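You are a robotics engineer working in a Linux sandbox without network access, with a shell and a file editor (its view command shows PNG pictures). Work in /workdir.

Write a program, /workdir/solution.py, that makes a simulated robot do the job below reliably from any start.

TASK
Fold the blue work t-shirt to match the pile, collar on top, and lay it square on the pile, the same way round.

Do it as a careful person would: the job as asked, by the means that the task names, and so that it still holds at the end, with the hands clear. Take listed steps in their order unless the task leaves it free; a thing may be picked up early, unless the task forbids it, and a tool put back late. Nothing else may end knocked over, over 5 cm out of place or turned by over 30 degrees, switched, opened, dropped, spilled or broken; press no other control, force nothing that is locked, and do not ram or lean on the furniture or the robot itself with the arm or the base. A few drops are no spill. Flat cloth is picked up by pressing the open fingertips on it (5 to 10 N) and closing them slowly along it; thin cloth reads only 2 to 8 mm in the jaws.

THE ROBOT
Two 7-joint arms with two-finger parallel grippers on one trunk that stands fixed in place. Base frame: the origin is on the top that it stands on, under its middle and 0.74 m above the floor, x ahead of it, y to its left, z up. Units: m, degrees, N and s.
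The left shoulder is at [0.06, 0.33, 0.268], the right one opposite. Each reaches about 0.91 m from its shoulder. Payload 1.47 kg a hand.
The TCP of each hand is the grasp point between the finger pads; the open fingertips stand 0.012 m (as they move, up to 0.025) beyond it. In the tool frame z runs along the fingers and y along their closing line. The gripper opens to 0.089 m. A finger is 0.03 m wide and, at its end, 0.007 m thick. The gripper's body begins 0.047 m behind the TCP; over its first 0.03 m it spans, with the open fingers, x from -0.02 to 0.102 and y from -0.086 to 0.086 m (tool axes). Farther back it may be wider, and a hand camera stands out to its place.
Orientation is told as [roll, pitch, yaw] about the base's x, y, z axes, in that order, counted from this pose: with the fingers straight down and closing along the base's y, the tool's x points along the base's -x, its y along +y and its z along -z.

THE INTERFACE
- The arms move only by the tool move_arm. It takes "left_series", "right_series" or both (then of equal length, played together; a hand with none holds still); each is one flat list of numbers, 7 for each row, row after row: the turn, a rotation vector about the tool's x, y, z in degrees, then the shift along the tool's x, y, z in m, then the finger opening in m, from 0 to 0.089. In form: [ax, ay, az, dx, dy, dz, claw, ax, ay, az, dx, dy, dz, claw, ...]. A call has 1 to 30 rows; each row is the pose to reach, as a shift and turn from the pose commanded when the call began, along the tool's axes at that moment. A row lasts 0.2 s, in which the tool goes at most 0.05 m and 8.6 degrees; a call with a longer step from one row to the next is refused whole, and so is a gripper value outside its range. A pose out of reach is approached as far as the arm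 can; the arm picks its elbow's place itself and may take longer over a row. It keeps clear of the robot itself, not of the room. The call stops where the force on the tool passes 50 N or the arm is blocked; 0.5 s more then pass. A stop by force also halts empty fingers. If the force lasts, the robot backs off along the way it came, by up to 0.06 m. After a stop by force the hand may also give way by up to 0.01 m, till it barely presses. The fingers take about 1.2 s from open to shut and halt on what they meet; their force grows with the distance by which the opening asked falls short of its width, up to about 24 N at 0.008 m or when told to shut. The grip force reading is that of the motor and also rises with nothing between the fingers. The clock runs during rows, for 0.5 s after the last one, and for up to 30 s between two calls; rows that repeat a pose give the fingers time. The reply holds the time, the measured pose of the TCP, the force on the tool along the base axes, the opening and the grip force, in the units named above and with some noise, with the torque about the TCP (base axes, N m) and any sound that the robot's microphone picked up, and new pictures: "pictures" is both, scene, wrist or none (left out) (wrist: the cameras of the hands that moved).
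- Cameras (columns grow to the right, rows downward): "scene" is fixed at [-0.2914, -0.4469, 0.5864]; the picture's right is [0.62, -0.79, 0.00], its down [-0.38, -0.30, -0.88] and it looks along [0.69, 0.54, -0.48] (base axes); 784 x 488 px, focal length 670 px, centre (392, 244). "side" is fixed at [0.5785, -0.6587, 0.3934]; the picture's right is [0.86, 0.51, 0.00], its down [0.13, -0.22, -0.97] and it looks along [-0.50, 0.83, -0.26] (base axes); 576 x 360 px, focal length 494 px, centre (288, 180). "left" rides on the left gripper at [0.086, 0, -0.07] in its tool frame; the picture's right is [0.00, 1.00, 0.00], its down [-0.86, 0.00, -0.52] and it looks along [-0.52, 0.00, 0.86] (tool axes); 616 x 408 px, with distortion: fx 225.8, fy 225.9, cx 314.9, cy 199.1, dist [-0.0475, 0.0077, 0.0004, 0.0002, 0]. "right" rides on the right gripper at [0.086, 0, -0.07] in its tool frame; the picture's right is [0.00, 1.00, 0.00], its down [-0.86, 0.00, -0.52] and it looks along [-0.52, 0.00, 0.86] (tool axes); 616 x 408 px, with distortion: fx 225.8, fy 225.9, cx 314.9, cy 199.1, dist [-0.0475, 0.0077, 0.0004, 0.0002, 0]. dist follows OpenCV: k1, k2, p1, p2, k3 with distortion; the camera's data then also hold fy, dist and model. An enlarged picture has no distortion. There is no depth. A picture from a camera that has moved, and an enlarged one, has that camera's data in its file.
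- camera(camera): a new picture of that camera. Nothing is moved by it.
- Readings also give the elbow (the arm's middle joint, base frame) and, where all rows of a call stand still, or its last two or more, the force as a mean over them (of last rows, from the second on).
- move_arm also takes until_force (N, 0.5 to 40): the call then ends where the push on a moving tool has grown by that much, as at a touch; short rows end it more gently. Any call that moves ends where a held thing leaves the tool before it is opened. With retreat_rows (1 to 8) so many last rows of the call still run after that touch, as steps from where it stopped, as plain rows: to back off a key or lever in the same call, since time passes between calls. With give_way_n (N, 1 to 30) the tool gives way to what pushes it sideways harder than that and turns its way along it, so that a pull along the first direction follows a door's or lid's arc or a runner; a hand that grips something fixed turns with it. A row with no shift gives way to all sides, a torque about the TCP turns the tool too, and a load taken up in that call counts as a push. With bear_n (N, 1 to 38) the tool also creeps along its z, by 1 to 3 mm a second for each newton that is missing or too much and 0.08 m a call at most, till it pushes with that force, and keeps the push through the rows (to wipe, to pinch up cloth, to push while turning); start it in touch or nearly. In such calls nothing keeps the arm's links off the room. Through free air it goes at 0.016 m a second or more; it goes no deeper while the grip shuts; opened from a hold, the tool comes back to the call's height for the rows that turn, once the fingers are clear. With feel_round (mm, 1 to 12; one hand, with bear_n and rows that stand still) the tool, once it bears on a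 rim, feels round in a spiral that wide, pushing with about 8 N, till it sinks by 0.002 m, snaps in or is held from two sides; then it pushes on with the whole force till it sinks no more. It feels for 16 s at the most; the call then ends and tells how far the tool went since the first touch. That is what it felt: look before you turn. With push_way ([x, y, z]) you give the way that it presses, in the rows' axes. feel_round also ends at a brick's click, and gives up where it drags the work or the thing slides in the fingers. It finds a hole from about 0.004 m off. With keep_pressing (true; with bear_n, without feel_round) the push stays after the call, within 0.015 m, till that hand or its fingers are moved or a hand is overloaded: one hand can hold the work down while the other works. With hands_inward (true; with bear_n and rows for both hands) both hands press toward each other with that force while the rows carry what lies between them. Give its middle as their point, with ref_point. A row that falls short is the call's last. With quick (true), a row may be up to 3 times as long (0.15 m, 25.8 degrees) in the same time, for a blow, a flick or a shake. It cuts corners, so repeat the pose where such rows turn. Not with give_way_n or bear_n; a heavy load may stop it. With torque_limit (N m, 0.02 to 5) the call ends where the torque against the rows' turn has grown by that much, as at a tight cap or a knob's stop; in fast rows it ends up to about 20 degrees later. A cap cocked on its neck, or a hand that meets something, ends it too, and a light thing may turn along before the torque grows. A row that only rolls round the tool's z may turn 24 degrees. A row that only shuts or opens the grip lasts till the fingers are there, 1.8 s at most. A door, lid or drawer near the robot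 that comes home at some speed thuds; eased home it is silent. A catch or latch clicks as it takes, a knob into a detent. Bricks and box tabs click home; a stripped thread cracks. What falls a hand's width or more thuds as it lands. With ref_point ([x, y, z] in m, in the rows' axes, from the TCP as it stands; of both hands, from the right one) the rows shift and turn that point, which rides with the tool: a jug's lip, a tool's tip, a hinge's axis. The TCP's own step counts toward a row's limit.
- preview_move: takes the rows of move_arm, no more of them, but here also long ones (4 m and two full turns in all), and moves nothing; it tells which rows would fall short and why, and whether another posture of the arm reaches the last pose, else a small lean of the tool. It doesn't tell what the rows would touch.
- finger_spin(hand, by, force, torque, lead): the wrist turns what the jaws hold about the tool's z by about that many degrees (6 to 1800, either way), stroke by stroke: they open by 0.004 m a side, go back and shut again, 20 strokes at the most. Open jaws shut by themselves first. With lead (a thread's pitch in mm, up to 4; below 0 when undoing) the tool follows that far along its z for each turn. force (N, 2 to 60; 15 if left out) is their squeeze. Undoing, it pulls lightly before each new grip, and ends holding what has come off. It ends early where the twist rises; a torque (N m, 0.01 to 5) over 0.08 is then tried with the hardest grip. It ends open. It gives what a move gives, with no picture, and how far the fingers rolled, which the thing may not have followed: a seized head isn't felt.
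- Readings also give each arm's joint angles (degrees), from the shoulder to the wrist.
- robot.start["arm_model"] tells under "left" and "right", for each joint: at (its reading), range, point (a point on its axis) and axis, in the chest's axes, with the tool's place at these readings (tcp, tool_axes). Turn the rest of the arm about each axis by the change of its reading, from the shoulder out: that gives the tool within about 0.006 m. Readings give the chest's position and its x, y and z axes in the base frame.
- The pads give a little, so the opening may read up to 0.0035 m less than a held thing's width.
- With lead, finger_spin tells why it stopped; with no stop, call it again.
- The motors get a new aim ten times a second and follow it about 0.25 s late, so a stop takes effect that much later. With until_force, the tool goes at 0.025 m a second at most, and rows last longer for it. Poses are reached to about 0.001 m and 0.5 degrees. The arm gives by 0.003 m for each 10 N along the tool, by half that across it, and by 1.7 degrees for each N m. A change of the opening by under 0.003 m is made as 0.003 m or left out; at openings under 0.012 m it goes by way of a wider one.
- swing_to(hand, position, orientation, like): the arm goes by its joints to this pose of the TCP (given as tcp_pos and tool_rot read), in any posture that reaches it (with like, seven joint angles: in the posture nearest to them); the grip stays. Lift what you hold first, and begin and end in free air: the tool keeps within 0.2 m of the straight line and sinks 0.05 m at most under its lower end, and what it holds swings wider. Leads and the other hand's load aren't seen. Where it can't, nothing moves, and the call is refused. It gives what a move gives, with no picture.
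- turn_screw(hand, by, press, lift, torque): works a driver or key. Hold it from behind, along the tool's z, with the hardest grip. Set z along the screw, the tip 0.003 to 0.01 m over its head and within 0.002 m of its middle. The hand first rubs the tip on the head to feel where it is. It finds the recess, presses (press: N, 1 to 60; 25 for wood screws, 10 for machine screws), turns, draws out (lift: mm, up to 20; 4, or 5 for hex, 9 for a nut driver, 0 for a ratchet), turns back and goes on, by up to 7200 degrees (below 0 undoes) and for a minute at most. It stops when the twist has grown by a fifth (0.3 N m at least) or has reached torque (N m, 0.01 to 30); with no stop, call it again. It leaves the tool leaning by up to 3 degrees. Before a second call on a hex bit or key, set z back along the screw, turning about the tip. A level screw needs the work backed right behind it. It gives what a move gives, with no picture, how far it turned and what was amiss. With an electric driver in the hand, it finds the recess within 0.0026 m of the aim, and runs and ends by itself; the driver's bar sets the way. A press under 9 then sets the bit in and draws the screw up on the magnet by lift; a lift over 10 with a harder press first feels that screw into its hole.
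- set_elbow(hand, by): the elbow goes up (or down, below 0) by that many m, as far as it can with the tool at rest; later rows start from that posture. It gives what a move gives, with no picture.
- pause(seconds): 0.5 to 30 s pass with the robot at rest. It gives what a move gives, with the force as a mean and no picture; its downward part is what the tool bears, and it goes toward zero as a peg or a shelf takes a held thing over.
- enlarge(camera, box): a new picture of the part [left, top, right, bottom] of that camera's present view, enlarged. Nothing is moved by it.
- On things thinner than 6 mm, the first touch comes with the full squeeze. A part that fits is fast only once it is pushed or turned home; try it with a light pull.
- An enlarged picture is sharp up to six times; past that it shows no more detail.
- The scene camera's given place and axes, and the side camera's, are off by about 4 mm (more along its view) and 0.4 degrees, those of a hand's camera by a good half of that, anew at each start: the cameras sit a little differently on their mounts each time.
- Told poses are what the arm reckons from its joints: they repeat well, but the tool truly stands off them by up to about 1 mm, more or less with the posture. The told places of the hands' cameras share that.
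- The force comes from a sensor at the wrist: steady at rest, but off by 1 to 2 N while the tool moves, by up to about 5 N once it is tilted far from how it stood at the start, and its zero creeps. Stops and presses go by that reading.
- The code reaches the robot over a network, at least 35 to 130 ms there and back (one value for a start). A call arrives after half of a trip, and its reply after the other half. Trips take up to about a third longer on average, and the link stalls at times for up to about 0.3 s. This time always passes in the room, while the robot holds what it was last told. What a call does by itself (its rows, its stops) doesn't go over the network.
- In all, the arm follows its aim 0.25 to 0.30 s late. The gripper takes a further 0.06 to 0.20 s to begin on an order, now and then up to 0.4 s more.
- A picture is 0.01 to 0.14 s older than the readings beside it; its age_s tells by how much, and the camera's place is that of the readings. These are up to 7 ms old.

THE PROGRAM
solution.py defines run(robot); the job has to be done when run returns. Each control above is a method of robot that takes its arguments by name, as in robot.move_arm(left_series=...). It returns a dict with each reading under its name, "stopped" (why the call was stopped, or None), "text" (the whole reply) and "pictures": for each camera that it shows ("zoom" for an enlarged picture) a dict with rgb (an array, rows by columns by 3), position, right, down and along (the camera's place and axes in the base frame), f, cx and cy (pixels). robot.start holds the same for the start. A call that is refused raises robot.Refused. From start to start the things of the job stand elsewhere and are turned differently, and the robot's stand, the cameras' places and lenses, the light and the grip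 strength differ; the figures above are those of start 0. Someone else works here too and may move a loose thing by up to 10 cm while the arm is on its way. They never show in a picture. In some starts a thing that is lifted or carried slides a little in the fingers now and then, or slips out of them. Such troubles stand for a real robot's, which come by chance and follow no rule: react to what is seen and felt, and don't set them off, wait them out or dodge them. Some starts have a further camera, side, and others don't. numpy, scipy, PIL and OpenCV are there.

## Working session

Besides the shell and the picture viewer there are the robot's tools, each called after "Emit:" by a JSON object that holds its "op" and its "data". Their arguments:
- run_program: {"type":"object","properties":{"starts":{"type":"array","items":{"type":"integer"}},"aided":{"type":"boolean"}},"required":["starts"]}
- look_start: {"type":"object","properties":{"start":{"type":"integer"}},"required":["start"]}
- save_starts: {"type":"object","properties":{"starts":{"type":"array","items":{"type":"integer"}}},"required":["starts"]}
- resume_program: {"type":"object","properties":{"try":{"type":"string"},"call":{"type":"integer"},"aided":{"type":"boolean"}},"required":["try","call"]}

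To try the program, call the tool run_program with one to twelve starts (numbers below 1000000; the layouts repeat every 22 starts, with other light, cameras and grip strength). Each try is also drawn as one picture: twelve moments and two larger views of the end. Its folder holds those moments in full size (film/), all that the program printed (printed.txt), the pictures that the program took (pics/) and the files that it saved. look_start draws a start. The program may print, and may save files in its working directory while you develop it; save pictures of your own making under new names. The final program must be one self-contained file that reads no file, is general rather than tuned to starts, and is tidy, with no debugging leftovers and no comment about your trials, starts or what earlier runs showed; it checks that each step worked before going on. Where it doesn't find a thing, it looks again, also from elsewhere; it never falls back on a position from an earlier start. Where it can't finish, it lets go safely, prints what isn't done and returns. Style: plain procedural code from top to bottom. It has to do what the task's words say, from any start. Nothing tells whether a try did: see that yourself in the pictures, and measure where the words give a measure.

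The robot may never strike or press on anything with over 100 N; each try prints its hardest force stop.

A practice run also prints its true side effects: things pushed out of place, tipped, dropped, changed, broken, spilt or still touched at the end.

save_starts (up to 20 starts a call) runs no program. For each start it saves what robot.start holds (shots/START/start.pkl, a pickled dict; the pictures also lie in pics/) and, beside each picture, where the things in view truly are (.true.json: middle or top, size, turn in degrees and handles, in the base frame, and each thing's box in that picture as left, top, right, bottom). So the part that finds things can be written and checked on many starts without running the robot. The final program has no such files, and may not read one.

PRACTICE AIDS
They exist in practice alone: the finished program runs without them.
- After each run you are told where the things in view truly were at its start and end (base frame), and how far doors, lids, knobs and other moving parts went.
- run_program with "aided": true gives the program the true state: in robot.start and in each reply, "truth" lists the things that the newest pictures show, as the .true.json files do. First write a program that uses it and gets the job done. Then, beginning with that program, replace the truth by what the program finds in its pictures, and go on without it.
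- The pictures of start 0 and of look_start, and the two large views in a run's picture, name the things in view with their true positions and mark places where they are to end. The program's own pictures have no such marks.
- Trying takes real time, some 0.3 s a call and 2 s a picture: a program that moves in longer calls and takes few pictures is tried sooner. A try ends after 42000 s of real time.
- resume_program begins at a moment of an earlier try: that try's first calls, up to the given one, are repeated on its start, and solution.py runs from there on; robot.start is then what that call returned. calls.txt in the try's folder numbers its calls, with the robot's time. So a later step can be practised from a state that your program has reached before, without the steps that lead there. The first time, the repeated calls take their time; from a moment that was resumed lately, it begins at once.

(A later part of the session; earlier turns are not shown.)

```bash
cd /workdir && cat src/b_plan.py; cat dev/x_cup.py; cat dev/log.py; cat tools/build.sh; cat tools/cups.py; cat tools/p4.py; ls runs/031_start34; ls tools dev
```

```text
# ---------------------------------------------------------------- planning for the arms

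# The robot as balls. Those of the left arm: the joint they ride on, their place from it
# with all joints at zero, and their radius. The right arm is its mirror image.
ARM_BALLS = np.array([
    [0, .005, .012, 0, .057], [1, 0, -.07, 0, .064], [1, .005, -.07, .1, .064], [1, 0, 0, .11, .053],
    [1, 0, 0, .19, .05], [2, .047, -.028, 0, .055], [3, 0, .072, -.005, .056], [3, -.071, .062, .076, .057],
    [3, -.08, 0, .08, .055], [3, -.075, 0, .15, .051], [4, 0, .01, -.13, .042], [4, 0, .053, -.07, .036],
    [4, 0, .048, 0, .047], [5, 0, -.013, 0, .047], [5, -.076, 0, -.005, .045], [5, -.076, 0, .06, .045],
    [6, 0, 0, .035, .05], [6, 0, .035, .087, .03], [6, 0, -.035, .087, .03], [6, -.05, 0, .03, .015],
    [6, -.088, 0, .075, .022], [6, .045, 0, .045, .027], [6, 0, 0, .14, .02]])
RIDES_ON, RADII = ARM_BALLS[:, 0].astype(int), ARM_BALLS[:, 4]
STAND_BALLS = np.array([[.06, y, z, .062] for y in (.33, -.33) for z in (.03, .1, .17)]
                       + [[0, 0, .04, .055], [.05, 0, .1, .04], [-.05, 0, .1, .055]]
                       + [[.018 - .24 * z, 0, z, .027] for z in np.arange(.16, .85, .05)]
                       + [[-.18, y, .85, .05] for y in (.045, -.045)])
MARGIN = 0.018

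# How firmly an aim holds a hand to its place, to level fingertips, to its twist, to its lean
# and to its distance from the other hand.
EXACT = (300, 60, 60, 60, 0)
PASSING = (300, 0, 0, 30, 0)
PINCHING = (500, 60, 30, 4, 0)
PLUCKING = (300, 60, 1.5, 3, 0)
LAYING = (200, 3, 6, 1, 500)
CARRYING = (50, 1, 3.5, 0.7, 500)
LEAVING = (30, 1, 2, 0.7, 0)


def aim(tip, facing, firmness, lean=0.0):
    """A hand's aim: its fingertips' place, the bearing of its camera side and its lean that way."""
    return np.array([*tip, facing, lean, *firmness], float)


def aimed_axes(aims):
    turns = np.stack([aims[..., 3], -aims[..., 4]], -1).reshape(-1, 2)
    axes = Rotation.from_euler("ZY", turns, degrees=True).as_matrix() * [1, -1, -1]
    return axes.reshape(aims.shape[:-1] + (3, 3))


def arm_chain(side, angles):
    """Joint places, the links' turns, fingertip and tool axes of one arm for rows of joint angles."""
    model = KNOWN["arms"][side]
    turn, shift = np.tile(np.eye(3), (len(angles), 1, 1)), KNOWN["chest"]
    places, turns = [], []
    for axis, point, change in zip(model["axis"], model["point"], (angles - model["at"]).T):
        places.append(turn @ point + shift)
        turn = turn @ Rotation.from_rotvec(np.outer(change, axis), degrees=True).as_matrix()
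        turns.append(turn)
        shift = places[-1] - turn @ point
    tool = turn @ model["tool_axes"].T
    return np.stack(places, 1), np.stack(turns, 1), turn @ model["tcp"] + shift + FINGERTIP * tool[:, :, 2], tool


def held_point(tip, tool):
    """Held cloth hangs from a place a little behind the tips of leaning fingers, toward their upper edge."""
    return tip + np.concatenate([-0.014 * tool[..., :2, 2], 0.005 * tool[..., 2:, 0] ** 2], -1)


def overlap(balls, radii, others, other_radii):
    """How deep each ball lies in the others."""
    squares = ((balls ** 2).sum(-1)[..., None] + (others ** 2).sum(-1)[..., None, :]
               - 2 * balls @ np.swapaxes(others, -1, -2))
    depths = np.maximum(radii[:, None] + other_radii - np.sqrt(np.abs(squares)), 0)
    return np.sqrt(np.einsum("...i,...i", depths, depths))


def faults(postures, aims, caution):
    """All that is amiss with each posture of both arms: missed aims, joint limits and lack of room.

    The caution tells how many times the usual margin is kept.
    """
    wanted, margin = aimed_axes(aims), caution * MARGIN
    terms, both, tips = [], [], []
    for side in (0, 1):
        angles, firmness = postures[:, side], aims[:, side, 5:]
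        places, turns, tip, tool = arm_chain(side, angles)
        tip, askew = held_point(tip, tool), tool - wanted[:, side]
        terms += [firmness[:, :1] * (tip - aims[:, side, :3]), firmness[:, 1:2] * askew[:, 2:, 1],
                  firmness[:, 2:3] * askew[:, :2, 1], firmness[:, 3:4] * askew[:, :, 2]]
        low, high = KNOWN["arms"][side]["range"].T + min(caution, 1) * np.array([[8, 8, 8, 38, 8, 8, 8], [-8] * 7])
        terms += [0.5 * (angles - np.clip(angles, low, high)), 0.004 * min(caution, 1) * angles[:, [2, 4]]]
        balls = places[:, RIDES_ON] + np.einsum("nbij,bj->nbi", turns[:, RIDES_ON], KNOWN["arms"][side]["balls"])
        off_pile = np.hypot(np.maximum(outside(KNOWN["pile"], FOLDED + 0.03, balls), 0),
                            np.maximum(balls[..., 2] - PILE_HEIGHT, 0))
        terms += [100 * np.maximum(RADII + 0.8 * margin - np.minimum(balls[..., 2], off_pile), 0),
                  170 * np.maximum(RADII[4:] + margin - looked_up(KNOWN["space"], balls[:, 4:]), 0),
                  130 * overlap(balls[:, 4:], RADII[4:] + 1.4 * margin, STAND_BALLS[:, :3], STAND_BALLS[:, 3]),
                  150 * overlap(balls[:, 11:], RADII[11:] + min(margin, MARGIN), balls[:, :5], RADII[:5])]
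        both.append(balls)
        tips.append(tip)
    stretch = np.linalg.norm(tips[0] - tips[1], axis=1) - np.linalg.norm(aims[:, 0, :3] - aims[:, 1, :3], axis=1)
    padded = RADII + margin * np.where(RIDES_ON < 6, 0.8, 0.5)
    return np.concatenate(terms + [(aims[:, :, 9].min(1) * stretch)[:, None], 130 * overlap(both[0], padded, both[1], padded)], 1)


def effects(side, angles):
    """How each joint of an arm shifts the fingertip and turns the tool, for rows of joint angles."""
    places, turns, tip, _ = arm_chain(side, angles)
    axes = np.einsum("nkij,kj->nki", turns, KNOWN["arms"][side]["axis"])
    return np.concatenate([np.cross(axes, tip[:, None] - places), axes], 2)


def step_weights(postures, stiffness):
    """The cost of the steps between postures, as a quadratic form.

    Rows move an arm by the least change of its joints, so a step that swings the elbow about a
    resting tool cannot be had and weighs heavily.
    """
    count = len(postures) - 1
    blocks = np.zeros((count, 2, 7, count, 2, 7))
    for side in (0, 1):
        for step, idle in enumerate(np.linalg.svd(effects(side, halved(postures)[1::2, side]))[0][:, :, 6]):
            blocks[step, side, :, step, side] = stiffness[0] * np.eye(7) + stiffness[1] * np.outer(idle, idle)
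    steps = np.kron(np.diff(np.eye(count + 1), axis=0), np.eye(14))
    return steps.T @ blocks.reshape(14 * count, -1) @ steps


def halved(run):
    """A run of aims or postures with a further one in the middle of each step."""
    return np.insert(run, range(1, len(run)), (run[1:] + run[:-1]) / 2, 0)


def solve(aims, postures, rounds=25, movable=True, stiffness=(4e-4, 0.06), caution=1):
    """Improve a run of postures toward a run of aims by damped least squares; gives cost and postures.

    Halfway between two postures only the room counts.
    """
    def cost_of(run):
        return (faults(halved(run), aims, caution) ** 2).sum() + run.ravel() @ weights @ run.ravel()

    count, damping = len(aims), 0.03
    aims = np.insert(aims, range(1, count), 0, 0)
    halving = sparse.kron(halved(np.eye(count)), sparse.eye(14), "csr")
    free = np.repeat(np.broadcast_to(movable, (count, 2)), 7)
    nudges = 0.01 * np.eye(15)[:, 1:].reshape(15, 2, 7)
    for _ in range(rounds):
        weights = step_weights(postures, stiffness)
        nudged = (halved(postures)[:, None] + nudges).reshape(-1, 2, 7)
        terms = faults(nudged, np.repeat(aims, 15, 0), caution).reshape(len(aims), 15, -1)
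        slopes = (terms[:, 1:] - terms[:, :1]) / 0.01
        gradient = halving.T @ (slopes @ terms[:, 0, :, None]).ravel() + weights @ postures.ravel()
        curvature = halving.T @ block_diag(*(slopes @ slopes.transpose(0, 2, 1))) @ halving + weights
        curvature = curvature[np.ix_(free, free)]
        cost = cost_of(postures)
        while damping < 1e3:
            better = postures.copy()
            better.ravel()[free] -= np.linalg.solve(curvature + damping * np.eye(free.sum()), gradient[free])
            if cost_of(better) < cost:
                postures, damping = better, damping / 3
                break
            damping *= 5
        else:
            break
    return cost_of(postures), postures


def first_guess(aims):
    """Postures near the aims, with each elbow straight above its arm."""
    bends = np.array(list(itertools.product(range(-100, 100, 8), range(36, 174, 8), range(-10, 170, 8))))
    samples = np.zeros((len(bends), 7))
    samples[:, [1, 3, 5]] = bends
    postures = np.zeros((len(aims), 2, 7))
    for side in (0, 1):
        places, _, tip, tool = arm_chain(side, samples)
        way = aims[:, side, :2] - places[0, 0, :2]
        misses = np.hypot(tip[:, 0] - places[0, 0, 0] - np.linalg.norm(way, axis=1)[:, None], tip[:, 2] - aims[:, side, 2:3])
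        misses += np.maximum(0.15 - np.hypot(places[:, 4, 0] - places[0, 0, 0], np.maximum(places[:, 4, 2] - 0.3, 0)), 0)
        postures[:, side] = samples[np.argmin(12 * misses + np.abs(tool[:, 0, 2] - 0.15) + tool[:, 2, 2], 1)]
        sense = KNOWN["arms"][side]["axis"][0, 2]
        postures[:, side, 0] = sense * bearing(way)
        postures[:, side, 6] = np.clip(sense * np.unwrap(wrapped(bearing(way) - aims[:, side, 3]), period=360), -165, 165)
    return postures


def tracked(aims, posture):
    """Postures for a run of aims, each found from the one before, and the first from a posture near it."""
    run = [solve(aims[[0, 0]], np.array([posture] * 2), 6)[1][0]]
    for step in zip(aims, aims[1:]):
        run.append(solve(np.array(step), np.array([run[-1]] * 2), 4, [[False], [True]])[1][1])
    return np.array(run)


def as_followed(run):
    """The postures, four to a step, that the arms take when rows lead the hands through the poses of a run."""
    marks = np.arange(len(run))
    rows = halved(halved(marks * 1.0))
    taken = np.repeat(run[:1], len(rows), 0)
    for side in (0, 1):
        _, _, tips, tools = arm_chain(side, run[:, side])
        tips, tools = halved(halved(tips)), Slerp(marks, Rotation.from_matrix(tools))(rows).as_matrix()
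        angles = run[:1, side]
        for row in range(1, len(rows)):
            _, _, tip, tool = arm_chain(side, angles)
            step = np.r_[tips[row] - tip[0], Rotation.from_matrix(tools[row] @ tool[0].T).as_rotvec()]
            effect = effects(side, angles)[0]
            angles = angles + np.degrees(effect @ np.linalg.solve(effect.T @ effect + 1e-4 * np.eye(6), step))
            taken[row, side] = angles
    return taken


def crowding(postures, caution):
    """The worst lack of room in any of some postures."""
    return (faults(postures, np.zeros((len(postures), 2, 10)), caution) ** 2).sum(1).max()




_lay_down = lay_down
def lay_down(plan, pace=0.04):
    if DEV["step"] != "lay_on_pile": return _lay_down(plan, pace)
    pile = KNOWN["pile"]; near = pile_side(); far = 1 - near; way = heading(pile[2])
    base = np.concatenate([plan["aims"][leg] for leg in ("apart", "apart", "lay", "away")])
    line = base[:, 0, :3] - base[:, 1, :3]; across = line[0] / np.linalg.norm(line[0])
    want = np.linalg.norm(np.subtract(*[held_point(*arm_chain(i, plan["lay"][:1, i])[2:])[0] for i in (0, 1)]))
    base[:, :, :3] -= (line @ across - want)[:, None, None] * [across / 2, -across / 2]
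    signs = -np.sign(to_frame(pile, base[0])[:, 1]); cams = DEV["cams"]
    touch = to_frame(pile, base[2])[:, 0].mean(); sh = to_frame(pile, KNOWN["shoulders"][far]); ns = to_frame(pile, KNOWN["shoulders"][near])
    most = min(.19 if abs(ns[1]) < .2 else .215, max(touch, sh[0] + np.sqrt(max(.905 ** 2 - (abs(sh[1] - to_frame(pile, base[2, far])[1])) ** 2, 0))))
    def look(tag, cs):
        DEV["cams"] = cs; snap(tag); DEV["cams"] = []
    DEV["cams"] = []; home = readings("joint angles")
    V = [dict(cup=-22), dict(), dict(far=1), dict(swing=1), dict(cup=-22, swing=1), dict(cup=-22, lean=20), dict(cup=-22, lean=-20), dict(cup=-22, dip=.015), dict(cup=-22, far=1)]
    for n, v in enumerate(V):
        aims = base.copy(); guess = np.concatenate([[readings("joint angles"), home], plan["lay"], plan["away"]]); k = 0
        high = np.interp(aims[:, :, 2].min(1) - PILE_HEIGHT, (.1, .27), (0, 1)); late = np.interp(aims[:, :, 2].min(1) - PILE_HEIGHT, (.03, .1), (0, 1))
        aims[:, :, 3] += v.get("cup", 0) * np.outer(high, signs)
        if "far" in v:
            aims[1:6, :, :2] += np.outer([most - touch] * 2 + [most - touch + .03, most - touch + .02, .015], way)[:, None]
        if "lean" in v:
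            z = arm_chain(near, plan["down"][-1:, near])[3][0, :, 2]; f = heading(plan["aims"]["down"][-1][near, 3]); inward = np.sign(f @ (plan["aims"]["down"][-1][far] - plan["aims"]["down"][-1][near])[:2])
            aims[:, near, 4] = np.degrees(np.arctan2(z[:2] @ f, -z[2])) + inward * v["lean"] * late; aims[:, near, 8] = 8
        if "dip" in v: aims[:, near, 2] += v["dip"] * late
        if "swing" in v:
            aims[1:3, :, :2] += (.15 - touch) * way
            aims[2, :, 2] -= .018
            pump = np.repeat(aims[1:2], 5, 0); pump[:, :, :2] -= np.outer([.017, .045, .045, .017, 0], way)[:, None]
            aims = np.insert(aims, 2, pump, 0); guess = np.insert(guess, 2, [home] * 5, 0); k = 5
        cost, run = solve(aims, guess, 25, np.arange(len(aims))[:, None] > 0)
        clash = crowding(as_followed(run), 0); T = [arm_chain(i, run[:, i]) for i in (0, 1)]
        outs = [np.degrees(np.arctan2(T[i][3][[1, 6 + k], :2, 2] @ heading(pile[2] + 90) * signs[i], -T[i][3][[1, 6 + k], 2, 2])).round() for i in (near, far)]
        short = shortfall(run[1:7 + k])
        log(" CUP", n, v, "cost %.0f clash %.1f short %.3f" % (cost, clash, short), "twist", [round(wrapped(bearing(T[i][3][2 + k, :2, 1]) - bearing(aimed_axes(base[2, i])[:2, 1])) * signs[i]) for i in (near, far)],
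            "touch", to_frame(pile, np.array([held_point(*T[i][2:])[2 + k] for i in (near, far)]))[:, 0], "out", *outs)
        if clash > 1 or short > .004: continue
        follow(run[1:2], .02); call("pause", seconds=.7); look("c%dhang" % n, [HANDS[near]])
        t = KNOWN["reply"]["time"]; rows = len(rows_through(run[2:7 + k], .049 if k else pace, 8.2)["left_series"]) / 7
        follow(run[2:7 + k], .049 if k else pace); log(" CUP rows", rows, "took %.1f" % (KNOWN["reply"]["time"] - t)); look("c%dlaid" % n, list(HANDS))
        if n == len(V) - 1: plan.update(lay=run[7 + k:-1], away=run[-1:])
        else: follow(np.concatenate([run[2 + k:6 + k][::-1], run[1:2]]), .035)
    DEV["cams"] = cams
    _lay_down(plan, pace)


# ================= development wrapper
import builtins, pickle, time, traceback
DEV = {"n": 0, "calls": 0, "step": ""}
np.set_printoptions(linewidth=200, suppress=True, precision=3)

def log(*a):
    with open("log.txt", "a") as f:
        builtins.print("[%d %.0f]" % (DEV["calls"], KNOWN["reply"]["time"]), *a, file=f)

def keep(p, name, truth=None):
    DEV["n"] += 1
    q = dict(p); q["truth"] = truth; q["rgb"] = cv2.imencode(".png", p["rgb"])[1]
    q["known"] = {k: KNOWN.get(k) for k in ("table", "pile")}
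    pickle.dump(q, open("s%03d_%s_%s.pkl" % (DEV["n"], DEV["step"], name), "wb"))

_call = call
def call(control, **a):
    try:
        r = _call(control, **a)
    except Exception as e:
        DEV["calls"] += 1
        log("REFUSED", control, a.get("hand"), np.round(a.get("like", 0)), str(e)[:300]); raise
    DEV["calls"] += 1
    if r.get("stopped"): log("  stop", r["stopped"][:60]) if "until_force" in a else log("STOPPED", control, r["stopped"], *readings("joint angles").round())
    for k in r:
        if "reach" in k or "short" in k: log("  !!", control, k, str(r[k])[:400])
        if "sound" in k and r[k]: log("  sound", r[k])
    if control in ("camera", "enlarge"):
        for k, p in r["pictures"].items():
            keep(p, DEV.get("tag", "") + k + ("T" if p["position"][2] > 0.53 and k in HANDS and KNOWN["jaws"] > .08 else ""), r.get("truth"))
    return r

def snap(tag):
    DEV["tag"] = tag + "_"
    for c in DEV["cams"]: call("camera", camera=c)
    DEV["tag"] = ""

def wrap(name, before=None, after=None):
    f = globals()[name]
    def g(*a, **k):
        if before: before(*a, **k)
        t = time.process_time(); r = f(*a, **k); DEV["dt"] = time.process_time() - t
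        if after: after(r, *a, **k)
        return r
    g.__name__ = name; g.__doc__ = f.__doc__
    globals()[name] = g

def _tips(): return np.array([p + FINGERTIP * R[:, 2] for p, R in map(pose_now, (0, 1))])

def _followed(r, postures, *a, **k):
    if not len(postures): return
    want = np.array([arm_chain(i, postures[-1:, i])[2][0] for i in (0, 1)])
    log(" at", *_tips(), "err", np.linalg.norm(_tips() - want, axis=1), "dq", np.abs(readings("joint angles") - postures[-1]).max(1).round(), "w", readings("gripper_width") * 1000, "F", np.linalg.norm(readings("ft_force"), axis=1).round())
    if KNOWN["jaws"] < 0.01 and 0.21 < _tips()[0, 2] < 0.36: snap("z%02d" % (100 * _tips()[0, 2]))
wrap("follow", after=_followed)
wrap("pinch", after=lambda r, *a, **k: log(" pinched", *_tips(), readings("gripper_width") * 1000))
wrap("ranked", after=lambda r, routes, tries, keep=4: keep > 2 and log(" plans", len(routes), "%.1fs" % DEV["dt"], [round(p['cost']) for p in r], "price %.0f" % r[0]['price'], r[0]['hem'], r[0]['aims'].get('away',[np.zeros((2,3))])[0][:,:2].ravel()))
for _n in ("find_table", "find_pile", "find_print", "just_inside", "corners_toward", "find_shoulder", "creases", "shortfall"):
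    wrap(_n, after=lambda r, *a, _n=_n, **k: log(" ", _n, str(r).replace("\n", "")))

def zoom(cam, centre, size, tag):
    p = _call("camera", camera=cam)["pictures"][cam]; DEV["calls"] += 1
    r = np.array(centre) - p["position"]; d = r @ p["along"]
    x, y = r @ p["right"] / d, r @ p["down"] / d; k = p.get("dist", [0, 0]); q = x * x + y * y; s = 1 + q * (k[0] + q * k[1])
    u, v, h = p["cx"] + p["f"] * x * s, p["cy"] + p["f"] * y * s, p["f"] * size / d; H, W = p["rgb"].shape[:2]
    box = [int(max(u - h, 0)), int(max(v - h, 0)), int(min(u + h, W)), int(min(v + h, H))]
    if d > 0 and box[2] - box[0] > 30 and box[3] - box[1] > 30:
        DEV["tag"] = tag + cam + "_"; call("enlarge", camera=cam, box=box); DEV["tag"] = ""

def _packed(r, *a):
    if DEV["step"] == "check_pile":
        for cam in list(HANDS) + DEV["cams"]: zoom(cam, [*KNOWN["pile"][:2], .07], .27, "pack")
wrap("view_of_pile", after=_packed)
wrap("way_up", after=lambda r, *a, **k: crowding(as_followed(r), 0.4) > 0.3 and log("  way crowded", round(crowding(as_followed(r), 0.4), 1), round(crowding(as_followed(r), 0), 1)))
def _lean(): return np.array([np.degrees(np.arccos(-pose_now(i)[1][2, 2])) for i in (0, 1)]).round()
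def _spread(): return np.linalg.norm(np.subtract(*[held_point(p + FINGERTIP * R[:, 2], R) for p, R in map(pose_now, (0, 1))]))
def _taut(r, plan):
    log(" taut %.3f -> %.3f" % (DEV["slack"], _spread()), "lean", _lean(), "w", readings("gripper_width") * 1000, "dF", np.linalg.norm(readings("ft_force") - DEV["F"], axis=1).round(1)); snap("z%02d" % (100 * _tips()[0, 2]))
wrap("draw_taut", lambda p: DEV.update(slack=_spread(), F=readings("ft_force")), _taut)

def _enter(n):
    def f(*a, **k):
        DEV["step"] = n
        log("==", n, a, "wall %d" % (time.time() - DEV["t0"]))
        pickle.dump(({k: v for k, v in KNOWN.items() if k not in ("robot", "reply", "space", "plan")}, np.float16(KNOWN["space"]), a), open("known_%d.pk" % DEV["calls"], "wb"))
    return f
for _n in [n for n in ("survey", "open_hem", "lay_flat", "fold_sides", "lay_on_pile", "check_pile", "recover") if n in globals()]:
    wrap(_n, _enter(_n), lambda r, *a, _n=_n, **k: log("   ->", _n, r))

def print(*a): builtins.print(*a); log("PRINT", *a)
_run = run
def run(robot):
    DEV["t0"] = time.time()
    DEV["cams"] = [c for c in ("scene", "side") if c in robot.start["pictures"]] or ["scene"]
    KNOWN["reply"] = robot.start
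    try:
        globals().get("experiment", _run)(robot)
    except Exception:
        log(traceback.format_exc())
    log("END wall %d" % (time.time() - DEV["t0"]))
cd /workdir; cat src/*.py > /tmp/main.py
if [ "$1" = final ]; then cp /tmp/main.py solution.py; else cat /tmp/main.py dev/log.py $@ > solution.py; fi
python3 -m pyflakes solution.py 2>/dev/null; python3 -c "import solution" && wc -l /tmp/main.py; rm -rf __pycache__
# in-hand views of each landing, in the pile's frame
exec(open('/workdir/tools/off.py').read())
ims=[]; S=270; which=int(sys.argv[2])
def raw(p,U,h):
    u,v=viz.project(p,np.concatenate([U,np.full(U.shape[:-1]+(1,),h)],-1)); return cv2.remap(p['rgb'],np.float32(u-.5),np.float32(v-.5),cv2.INTER_AREA)
for d in sorted(sum([glob.glob('runs/'+p) for p in sys.argv[1].split(',')],[])):
    F=[viz.load(f) for f in glob.glob(d+'/s*pack*t_zoom.pkl')]; pile=F[0]['known']['pile']; F.sort(key=lambda p:np.linalg.norm(p['position'][:2]-pile[:2]))
    hand=HANDS[(pile[1]<0)^which]; fs=sorted(glob.glob(d+f'/s*laid_{hand}.pkl')); row=[]
    for f,p in [(f,viz.load(f)) for f in fs]+[('_end_',F[0])]:
        res=.42/S; L=np.stack(np.meshgrid(np.arange(S)*-res+.23,np.arange(S)*-res+.21,indexing='ij'),-1)
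        im=np.uint8(255*(raw(p,from_frame(pile,L),.072)/255)**.75).copy(); px=lambda q:np.int32((np.array([.23,.21])-q)/res)[::-1]
        cv2.rectangle(im,px((.18,.14)),px((-.18,-.14)),(255,0,0),1)
        for t in p['truth'] or []:
            if t['name'].startswith('blue'):
                for k,Q in enumerate(t['own_corners']+[t['neck']]): q=px(to_frame(pile,Q)); cv2.circle(im,q,2,(255,0,0),-1); cv2.putText(im,'0123N'[k],q+[3,0],0,.4,(255,0,0),1)
        row.append(viz.label(im,d.split('start')[1]+' '+f.split('_')[-2]))
    ims+=row+[np.zeros((1,1,3),np.uint8)]*(7-len(row))
viz.tile(ims,7,'view/a.jpg')
# truth of neck and hem corners in the pile's frame through P4
exec(open('/workdir/tools/off.py').read())
for d in sorted(sum([glob.glob('runs/'+a) for a in sys.argv[1].split(',')],[])):
    fs=[f for f in sorted(glob.glob(d+'/s*.pkl')) if 'lay_on_pile' in f or 'square' in f or 'check' in f]
    if not fs: continue
    P=[pickle.load(open(f,'rb')) for f in fs]
    piles=[t for p in P for t in p['truth'] or [] if t['name'].startswith('folded')]
    if not piles: continue
    t=max(piles,key=lambda t:t['centre'][2]); F=np.array([*t['centre'][:2],t['yaw']+90]); K=P[-1]['known']['pile']
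    print(d,'pile',F,'measured off',to_frame(F,K),round(wrapped(K[2]-F[2]),1)); last=None
    for f,p in zip(fs,P):
        for t in p['truth'] or []:
            if t['name'].startswith('blue') and ('_z' in f or 'square' in f or 'check' in f):
                g=lambda q:np.round(np.r_[to_frame(F,np.array(q)),q[2]]*1000).astype(int)
                row=np.array([g(t['neck']),g(t['centre']),*map(g,t['own_corners'][:2])])
                if last is None or np.abs(row-last).max()>4: print('  ',f.split('/')[-1][5:-4].replace('lay_on_pile_','')[:14].ljust(14),'N',row[0],'C',row[1],'hem',row[2],row[3])
                last=row; T=t
    if last is not None: print('   corners',*[g(q)[:2] for q in T['corners']],'top',T['top_z'])
calls.txt
film
film.png
known_0.pk
known_12.pk
known_165.pk
known_34.pk
known_56.pk
known_80.pk
log.txt
pics
printed.txt
s001_survey_leftT.pkl
s002_survey_rightT.pkl
s003_survey_leftT.pkl
s004_survey_rightT.pkl
s005_survey_rightT.pkl
s006_open_hem_leftT.pkl
s007_open_hem_rightT.pkl
s008_open_hem_left.pkl
s009_open_hem_right.pkl
s010_open_hem_z55_scene.pkl
s011_open_hem_z55_side.pkl
s012_lay_flat_leftT.pkl
s013_lay_flat_rightT.pkl
s014_lay_flat_left.pkl
s015_lay_flat_right.pkl
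s016_lay_flat_z69_scene.pkl
s017_lay_flat_z69_side.pkl
s018_fold_sides_leftT.pkl
s019_fold_sides_rightT.pkl
s020_fold_sides_left.pkl
s021_fold_sides_right.pkl
s022_fold_sides_z51_scene.pkl
s023_fold_sides_z51_side.pkl
s024_fold_sides_z26_scene.pkl
s025_fold_sides_z26_side.pkl
s026_lay_on_pile_rightT.pkl
s027_lay_on_pile_leftT.pkl
s028_lay_on_pile_rightT.pkl
s029_lay_on_pile_left.pkl
s030_lay_on_pile_right.pkl
s031_lay_on_pile_z42_scene.pkl
s032_lay_on_pile_z42_side.pkl
s033_lay_on_pile_c0hang_left.pkl
s034_lay_on_pile_c0hang_right.pkl
s035_lay_on_pile_c0hang_scene.pkl
s036_lay_on_pile_c0hang_side.pkl
s037_lay_on_pile_c0laid_left.pkl
s038_lay_on_pile_c0laid_right.pkl
s039_lay_on_pile_c1hang_left.pkl
s040_lay_on_pile_c1hang_right.pkl
s041_lay_on_pile_c1hang_scene.pkl
s042_lay_on_pile_c1hang_side.pkl
s043_lay_on_pile_c1laid_left.pkl
s044_lay_on_pile_c1laid_right.pkl
s045_lay_on_pile_c2hang_left.pkl
s046_lay_on_pile_c2hang_right.pkl
s047_lay_on_pile_c2hang_scene.pkl
s048_lay_on_pile_c2hang_side.pkl
s049_lay_on_pile_c2laid_left.pkl
s050_lay_on_pile_c2laid_right.pkl
s051_lay_on_pile_c3hang_left.pkl
s052_lay_on_pile_c3hang_right.pkl
s053_lay_on_pile_c3hang_scene.pkl
s054_lay_on_pile_c3hang_side.pkl
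s055_lay_on_pile_c3laid_left.pkl
s056_lay_on_pile_c3laid_right.pkl
s057_lay_on_pile_c4hang_left.pkl
s058_lay_on_pile_c4hang_right.pkl
s059_lay_on_pile_c4hang_scene.pkl
s060_lay_on_pile_c4hang_side.pkl
s061_lay_on_pile_c4laid_left.pkl
s062_lay_on_pile_c4laid_right.pkl
s063_lay_on_pile_c5hang_left.pkl
s064_lay_on_pile_c5hang_right.pkl
s065_lay_on_pile_c5hang_scene.pkl
s066_lay_on_pile_c5hang_side.pkl
s067_lay_on_pile_c5laid_left.pkl
s068_lay_on_pile_c5laid_right.pkl
s069_check_pile_rightT.pkl
s070_check_pile_packleft_zoom.pkl
s071_check_pile_packright_zoom.pkl
s072_check_pile_packscene_zoom.pkl
s073_check_pile_packside_zoom.pkl
solution.py
dev:
base.py
e1.py
e2.py
e3.py
e3_sfold.py
e4.py
e5.py
find_space.py
flats.pk
log.py
truth.pkl
x_cal.py
x_cup.py
x_dry.py
x_p4.py
x_redo.py
x_resume.py

tools:
build.sh
cache.py
cal.py
cal2.py
cuffs.py
cups.py
draw.py
fake.py
fake4.py
firsts.py
flare.py
flats.py
hangs.py
lands.py
last.sh
lat.py
leans.py
logs.sh
necks.py
off.py
orth.py
ov.py
p1.py
p2dir.py
p3from1.py
p4.py
p4plan.py
packs.py
plantest.py
replan.py
resume.py
sheet.py
strips.py
sub.py
t1.py
t2.py
t3.py
t4.py
t5.py
tops.py
trace.py
viz.py
```

```bash
cd /workdir && cat tools/off.py tools/viz.py; grep -nE 'find_print|find_pile|==|PRINT' runs/031_start34/log.txt; python3 tools/p4.py 031_start34 | head -5; cat runs/031_start34/printed.txt | head -30
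```

```text
import sys,time,pickle,os,glob; sys.path.insert(0,'/workdir/tools')
os.environ['OPENBLAS_NUM_THREADS']='1'; os.environ['OMP_NUM_THREADS']='1'
import viz
exec(''.join(open(f).read() for f in sorted(glob.glob('/workdir/src/*.py'))))
np.set_printoptions(linewidth=200,suppress=True,precision=3)
class _R:
    class Refused(Exception): pass
def start(s=0):
    r=_R(); r.start=pickle.load(open(f'/workdir/shots/{s%22}/start.pkl','rb')); begin(r)
def pics(d,pat): return [viz.load(f) for f in sorted(glob.glob(f'/workdir/runs/{d}/{pat}.pkl'))]
def surveyed(d):
    start(int(d.split('start')[1])); P=pics(d,'s00[1-4]_survey*')
    KNOWN['table']=find_table(P)[0]; KNOWN['space']=find_space(P); KNOWN['pile']=find_pile(P)[0]; return P
import pickle, numpy as np, cv2, glob
def load(f):
    p=pickle.load(open(f,'rb')); 
    if p['rgb'].ndim<3: p['rgb']=cv2.imdecode(p['rgb'],1)
    return p
def project(p,P):
    d=np.asarray(P)-p['position']; z=d@p['along']; x=(d@p['right'])/np.maximum(z,1e-6); y=(d@p['down'])/np.maximum(z,1e-6)
    bad=(z<=0.01)|(x*x+y*y>4)
    if 'dist' in p:
        k1,k2,p1,p2,k3=p['dist']; r=np.minimum(x*x+y*y,9); g=1+k1*r+k2*r*r+k3*r**3
        x,y=x*g+2*p1*x*y+p2*(r+2*x*x), y*g+p1*(r+2*y*y)+2*p2*x*y
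    u=p['cx']+p['f']*x; v=p['cy']+p.get('fy',p['f'])*y
    return np.where(bad,-1e4,u),np.where(bad,-1e4,v)
def ortho(p,x0=-0.45,x1=1.0,y0=-0.9,y1=0.9,res=0.004,z=0.0,grid=0.1):
    X,Y=np.meshgrid(np.arange(x1,x0,-res),np.arange(y1,y0,-res),indexing='ij')
    u,v=project(p,np.stack([X,Y,np.full_like(X,z)],-1))
    im=cv2.remap(p['rgb'],(u-.5).astype('f4'),(v-.5).astype('f4'),cv2.INTER_CUBIC)
    if grid:
        for x in np.arange(np.ceil(x0/grid)*grid,x1,grid):
            for y in np.arange(np.ceil(y0/grid)*grid,y1,grid):
                cv2.circle(im,(int(round((y1-y)/res)),int(round((x1-x)/res))),2 if abs(x)<1e-6 or abs(y)<1e-6 else 1,(255,0,0),-1)
    return im
def tile(ims,n,f):
    h=max(i.shape[0] for i in ims); w=max(i.shape[1] for i in ims)
    ims=[np.pad(i,((0,h-i.shape[0]),(0,w-i.shape[1]),(0,0))) for i in ims]
    while len(ims)%n: ims.append(np.zeros_like(ims[0]))
    cv2.imwrite(f,np.vstack([np.hstack(ims[i:i+n]) for i in range(0,len(ims),n)])[...,::-1],[1,92])
def label(im,t):
    im=np.ascontiguousarray(im); cv2.putText(im,str(t),(5,20),0,.6,(0,0,0),4); cv2.putText(im,str(t),(5,20),0,.6,(255,255,0),1); return im
def marks(p,im=None,s=1):
    im=p['rgb'].copy() if im is None else im
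    for t in p.get('truth') or []:
        if t['name'].startswith('blue'):
            for k,P in enumerate(t['own_corners']+[t['neck']]):
                u,v=project(p,np.array(P)); c=(int(u*s),int(v*s))
                cv2.circle(im,c,3,(255,0,0),-1); cv2.putText(im,'0123N'[k],(c[0]+4,c[1]),0,.5,(255,0,0),1)
    return im
1:[0 0] == survey () wall 0
3:[8 11]   find_pile (array([   0.56 ,   -0.434, -140.5  ]), np.float32(0.93586063))
5:[12 21]   find_print [   0.615   -0.396 -142.135]
7:[12 21] == open_hem () wall 26
23:[34 86] == lay_flat () wall 433
40:[56 152] == fold_sides () wall 862
60:[80 233] == lay_on_pile () wall 1345
63:[85 247]   find_print [   0.597   -0.373 -141.69 ]
65:[90 254]   find_print [  0.343  -0.102 -55.198]
101:[165 394] == check_pile () wall 3246
105:[179 415]   find_print [   0.591   -0.366 -141.893]
runs/031_start34 pile [  0.559  -0.438 218.   ] measured off [ 0.002 -0.027] 0.3
   z42_scene      N [224 -15 101] C [177 -19 267] hem [172  65  94] [208 -33 119]
   check_pile_rig N [161 -29  60] C [-13 -30  69] hem [148  62  68] [136 -84  64]
   corners [-179 -164] [ 152 -171] [135 123] [-170  100] top 0.104
```

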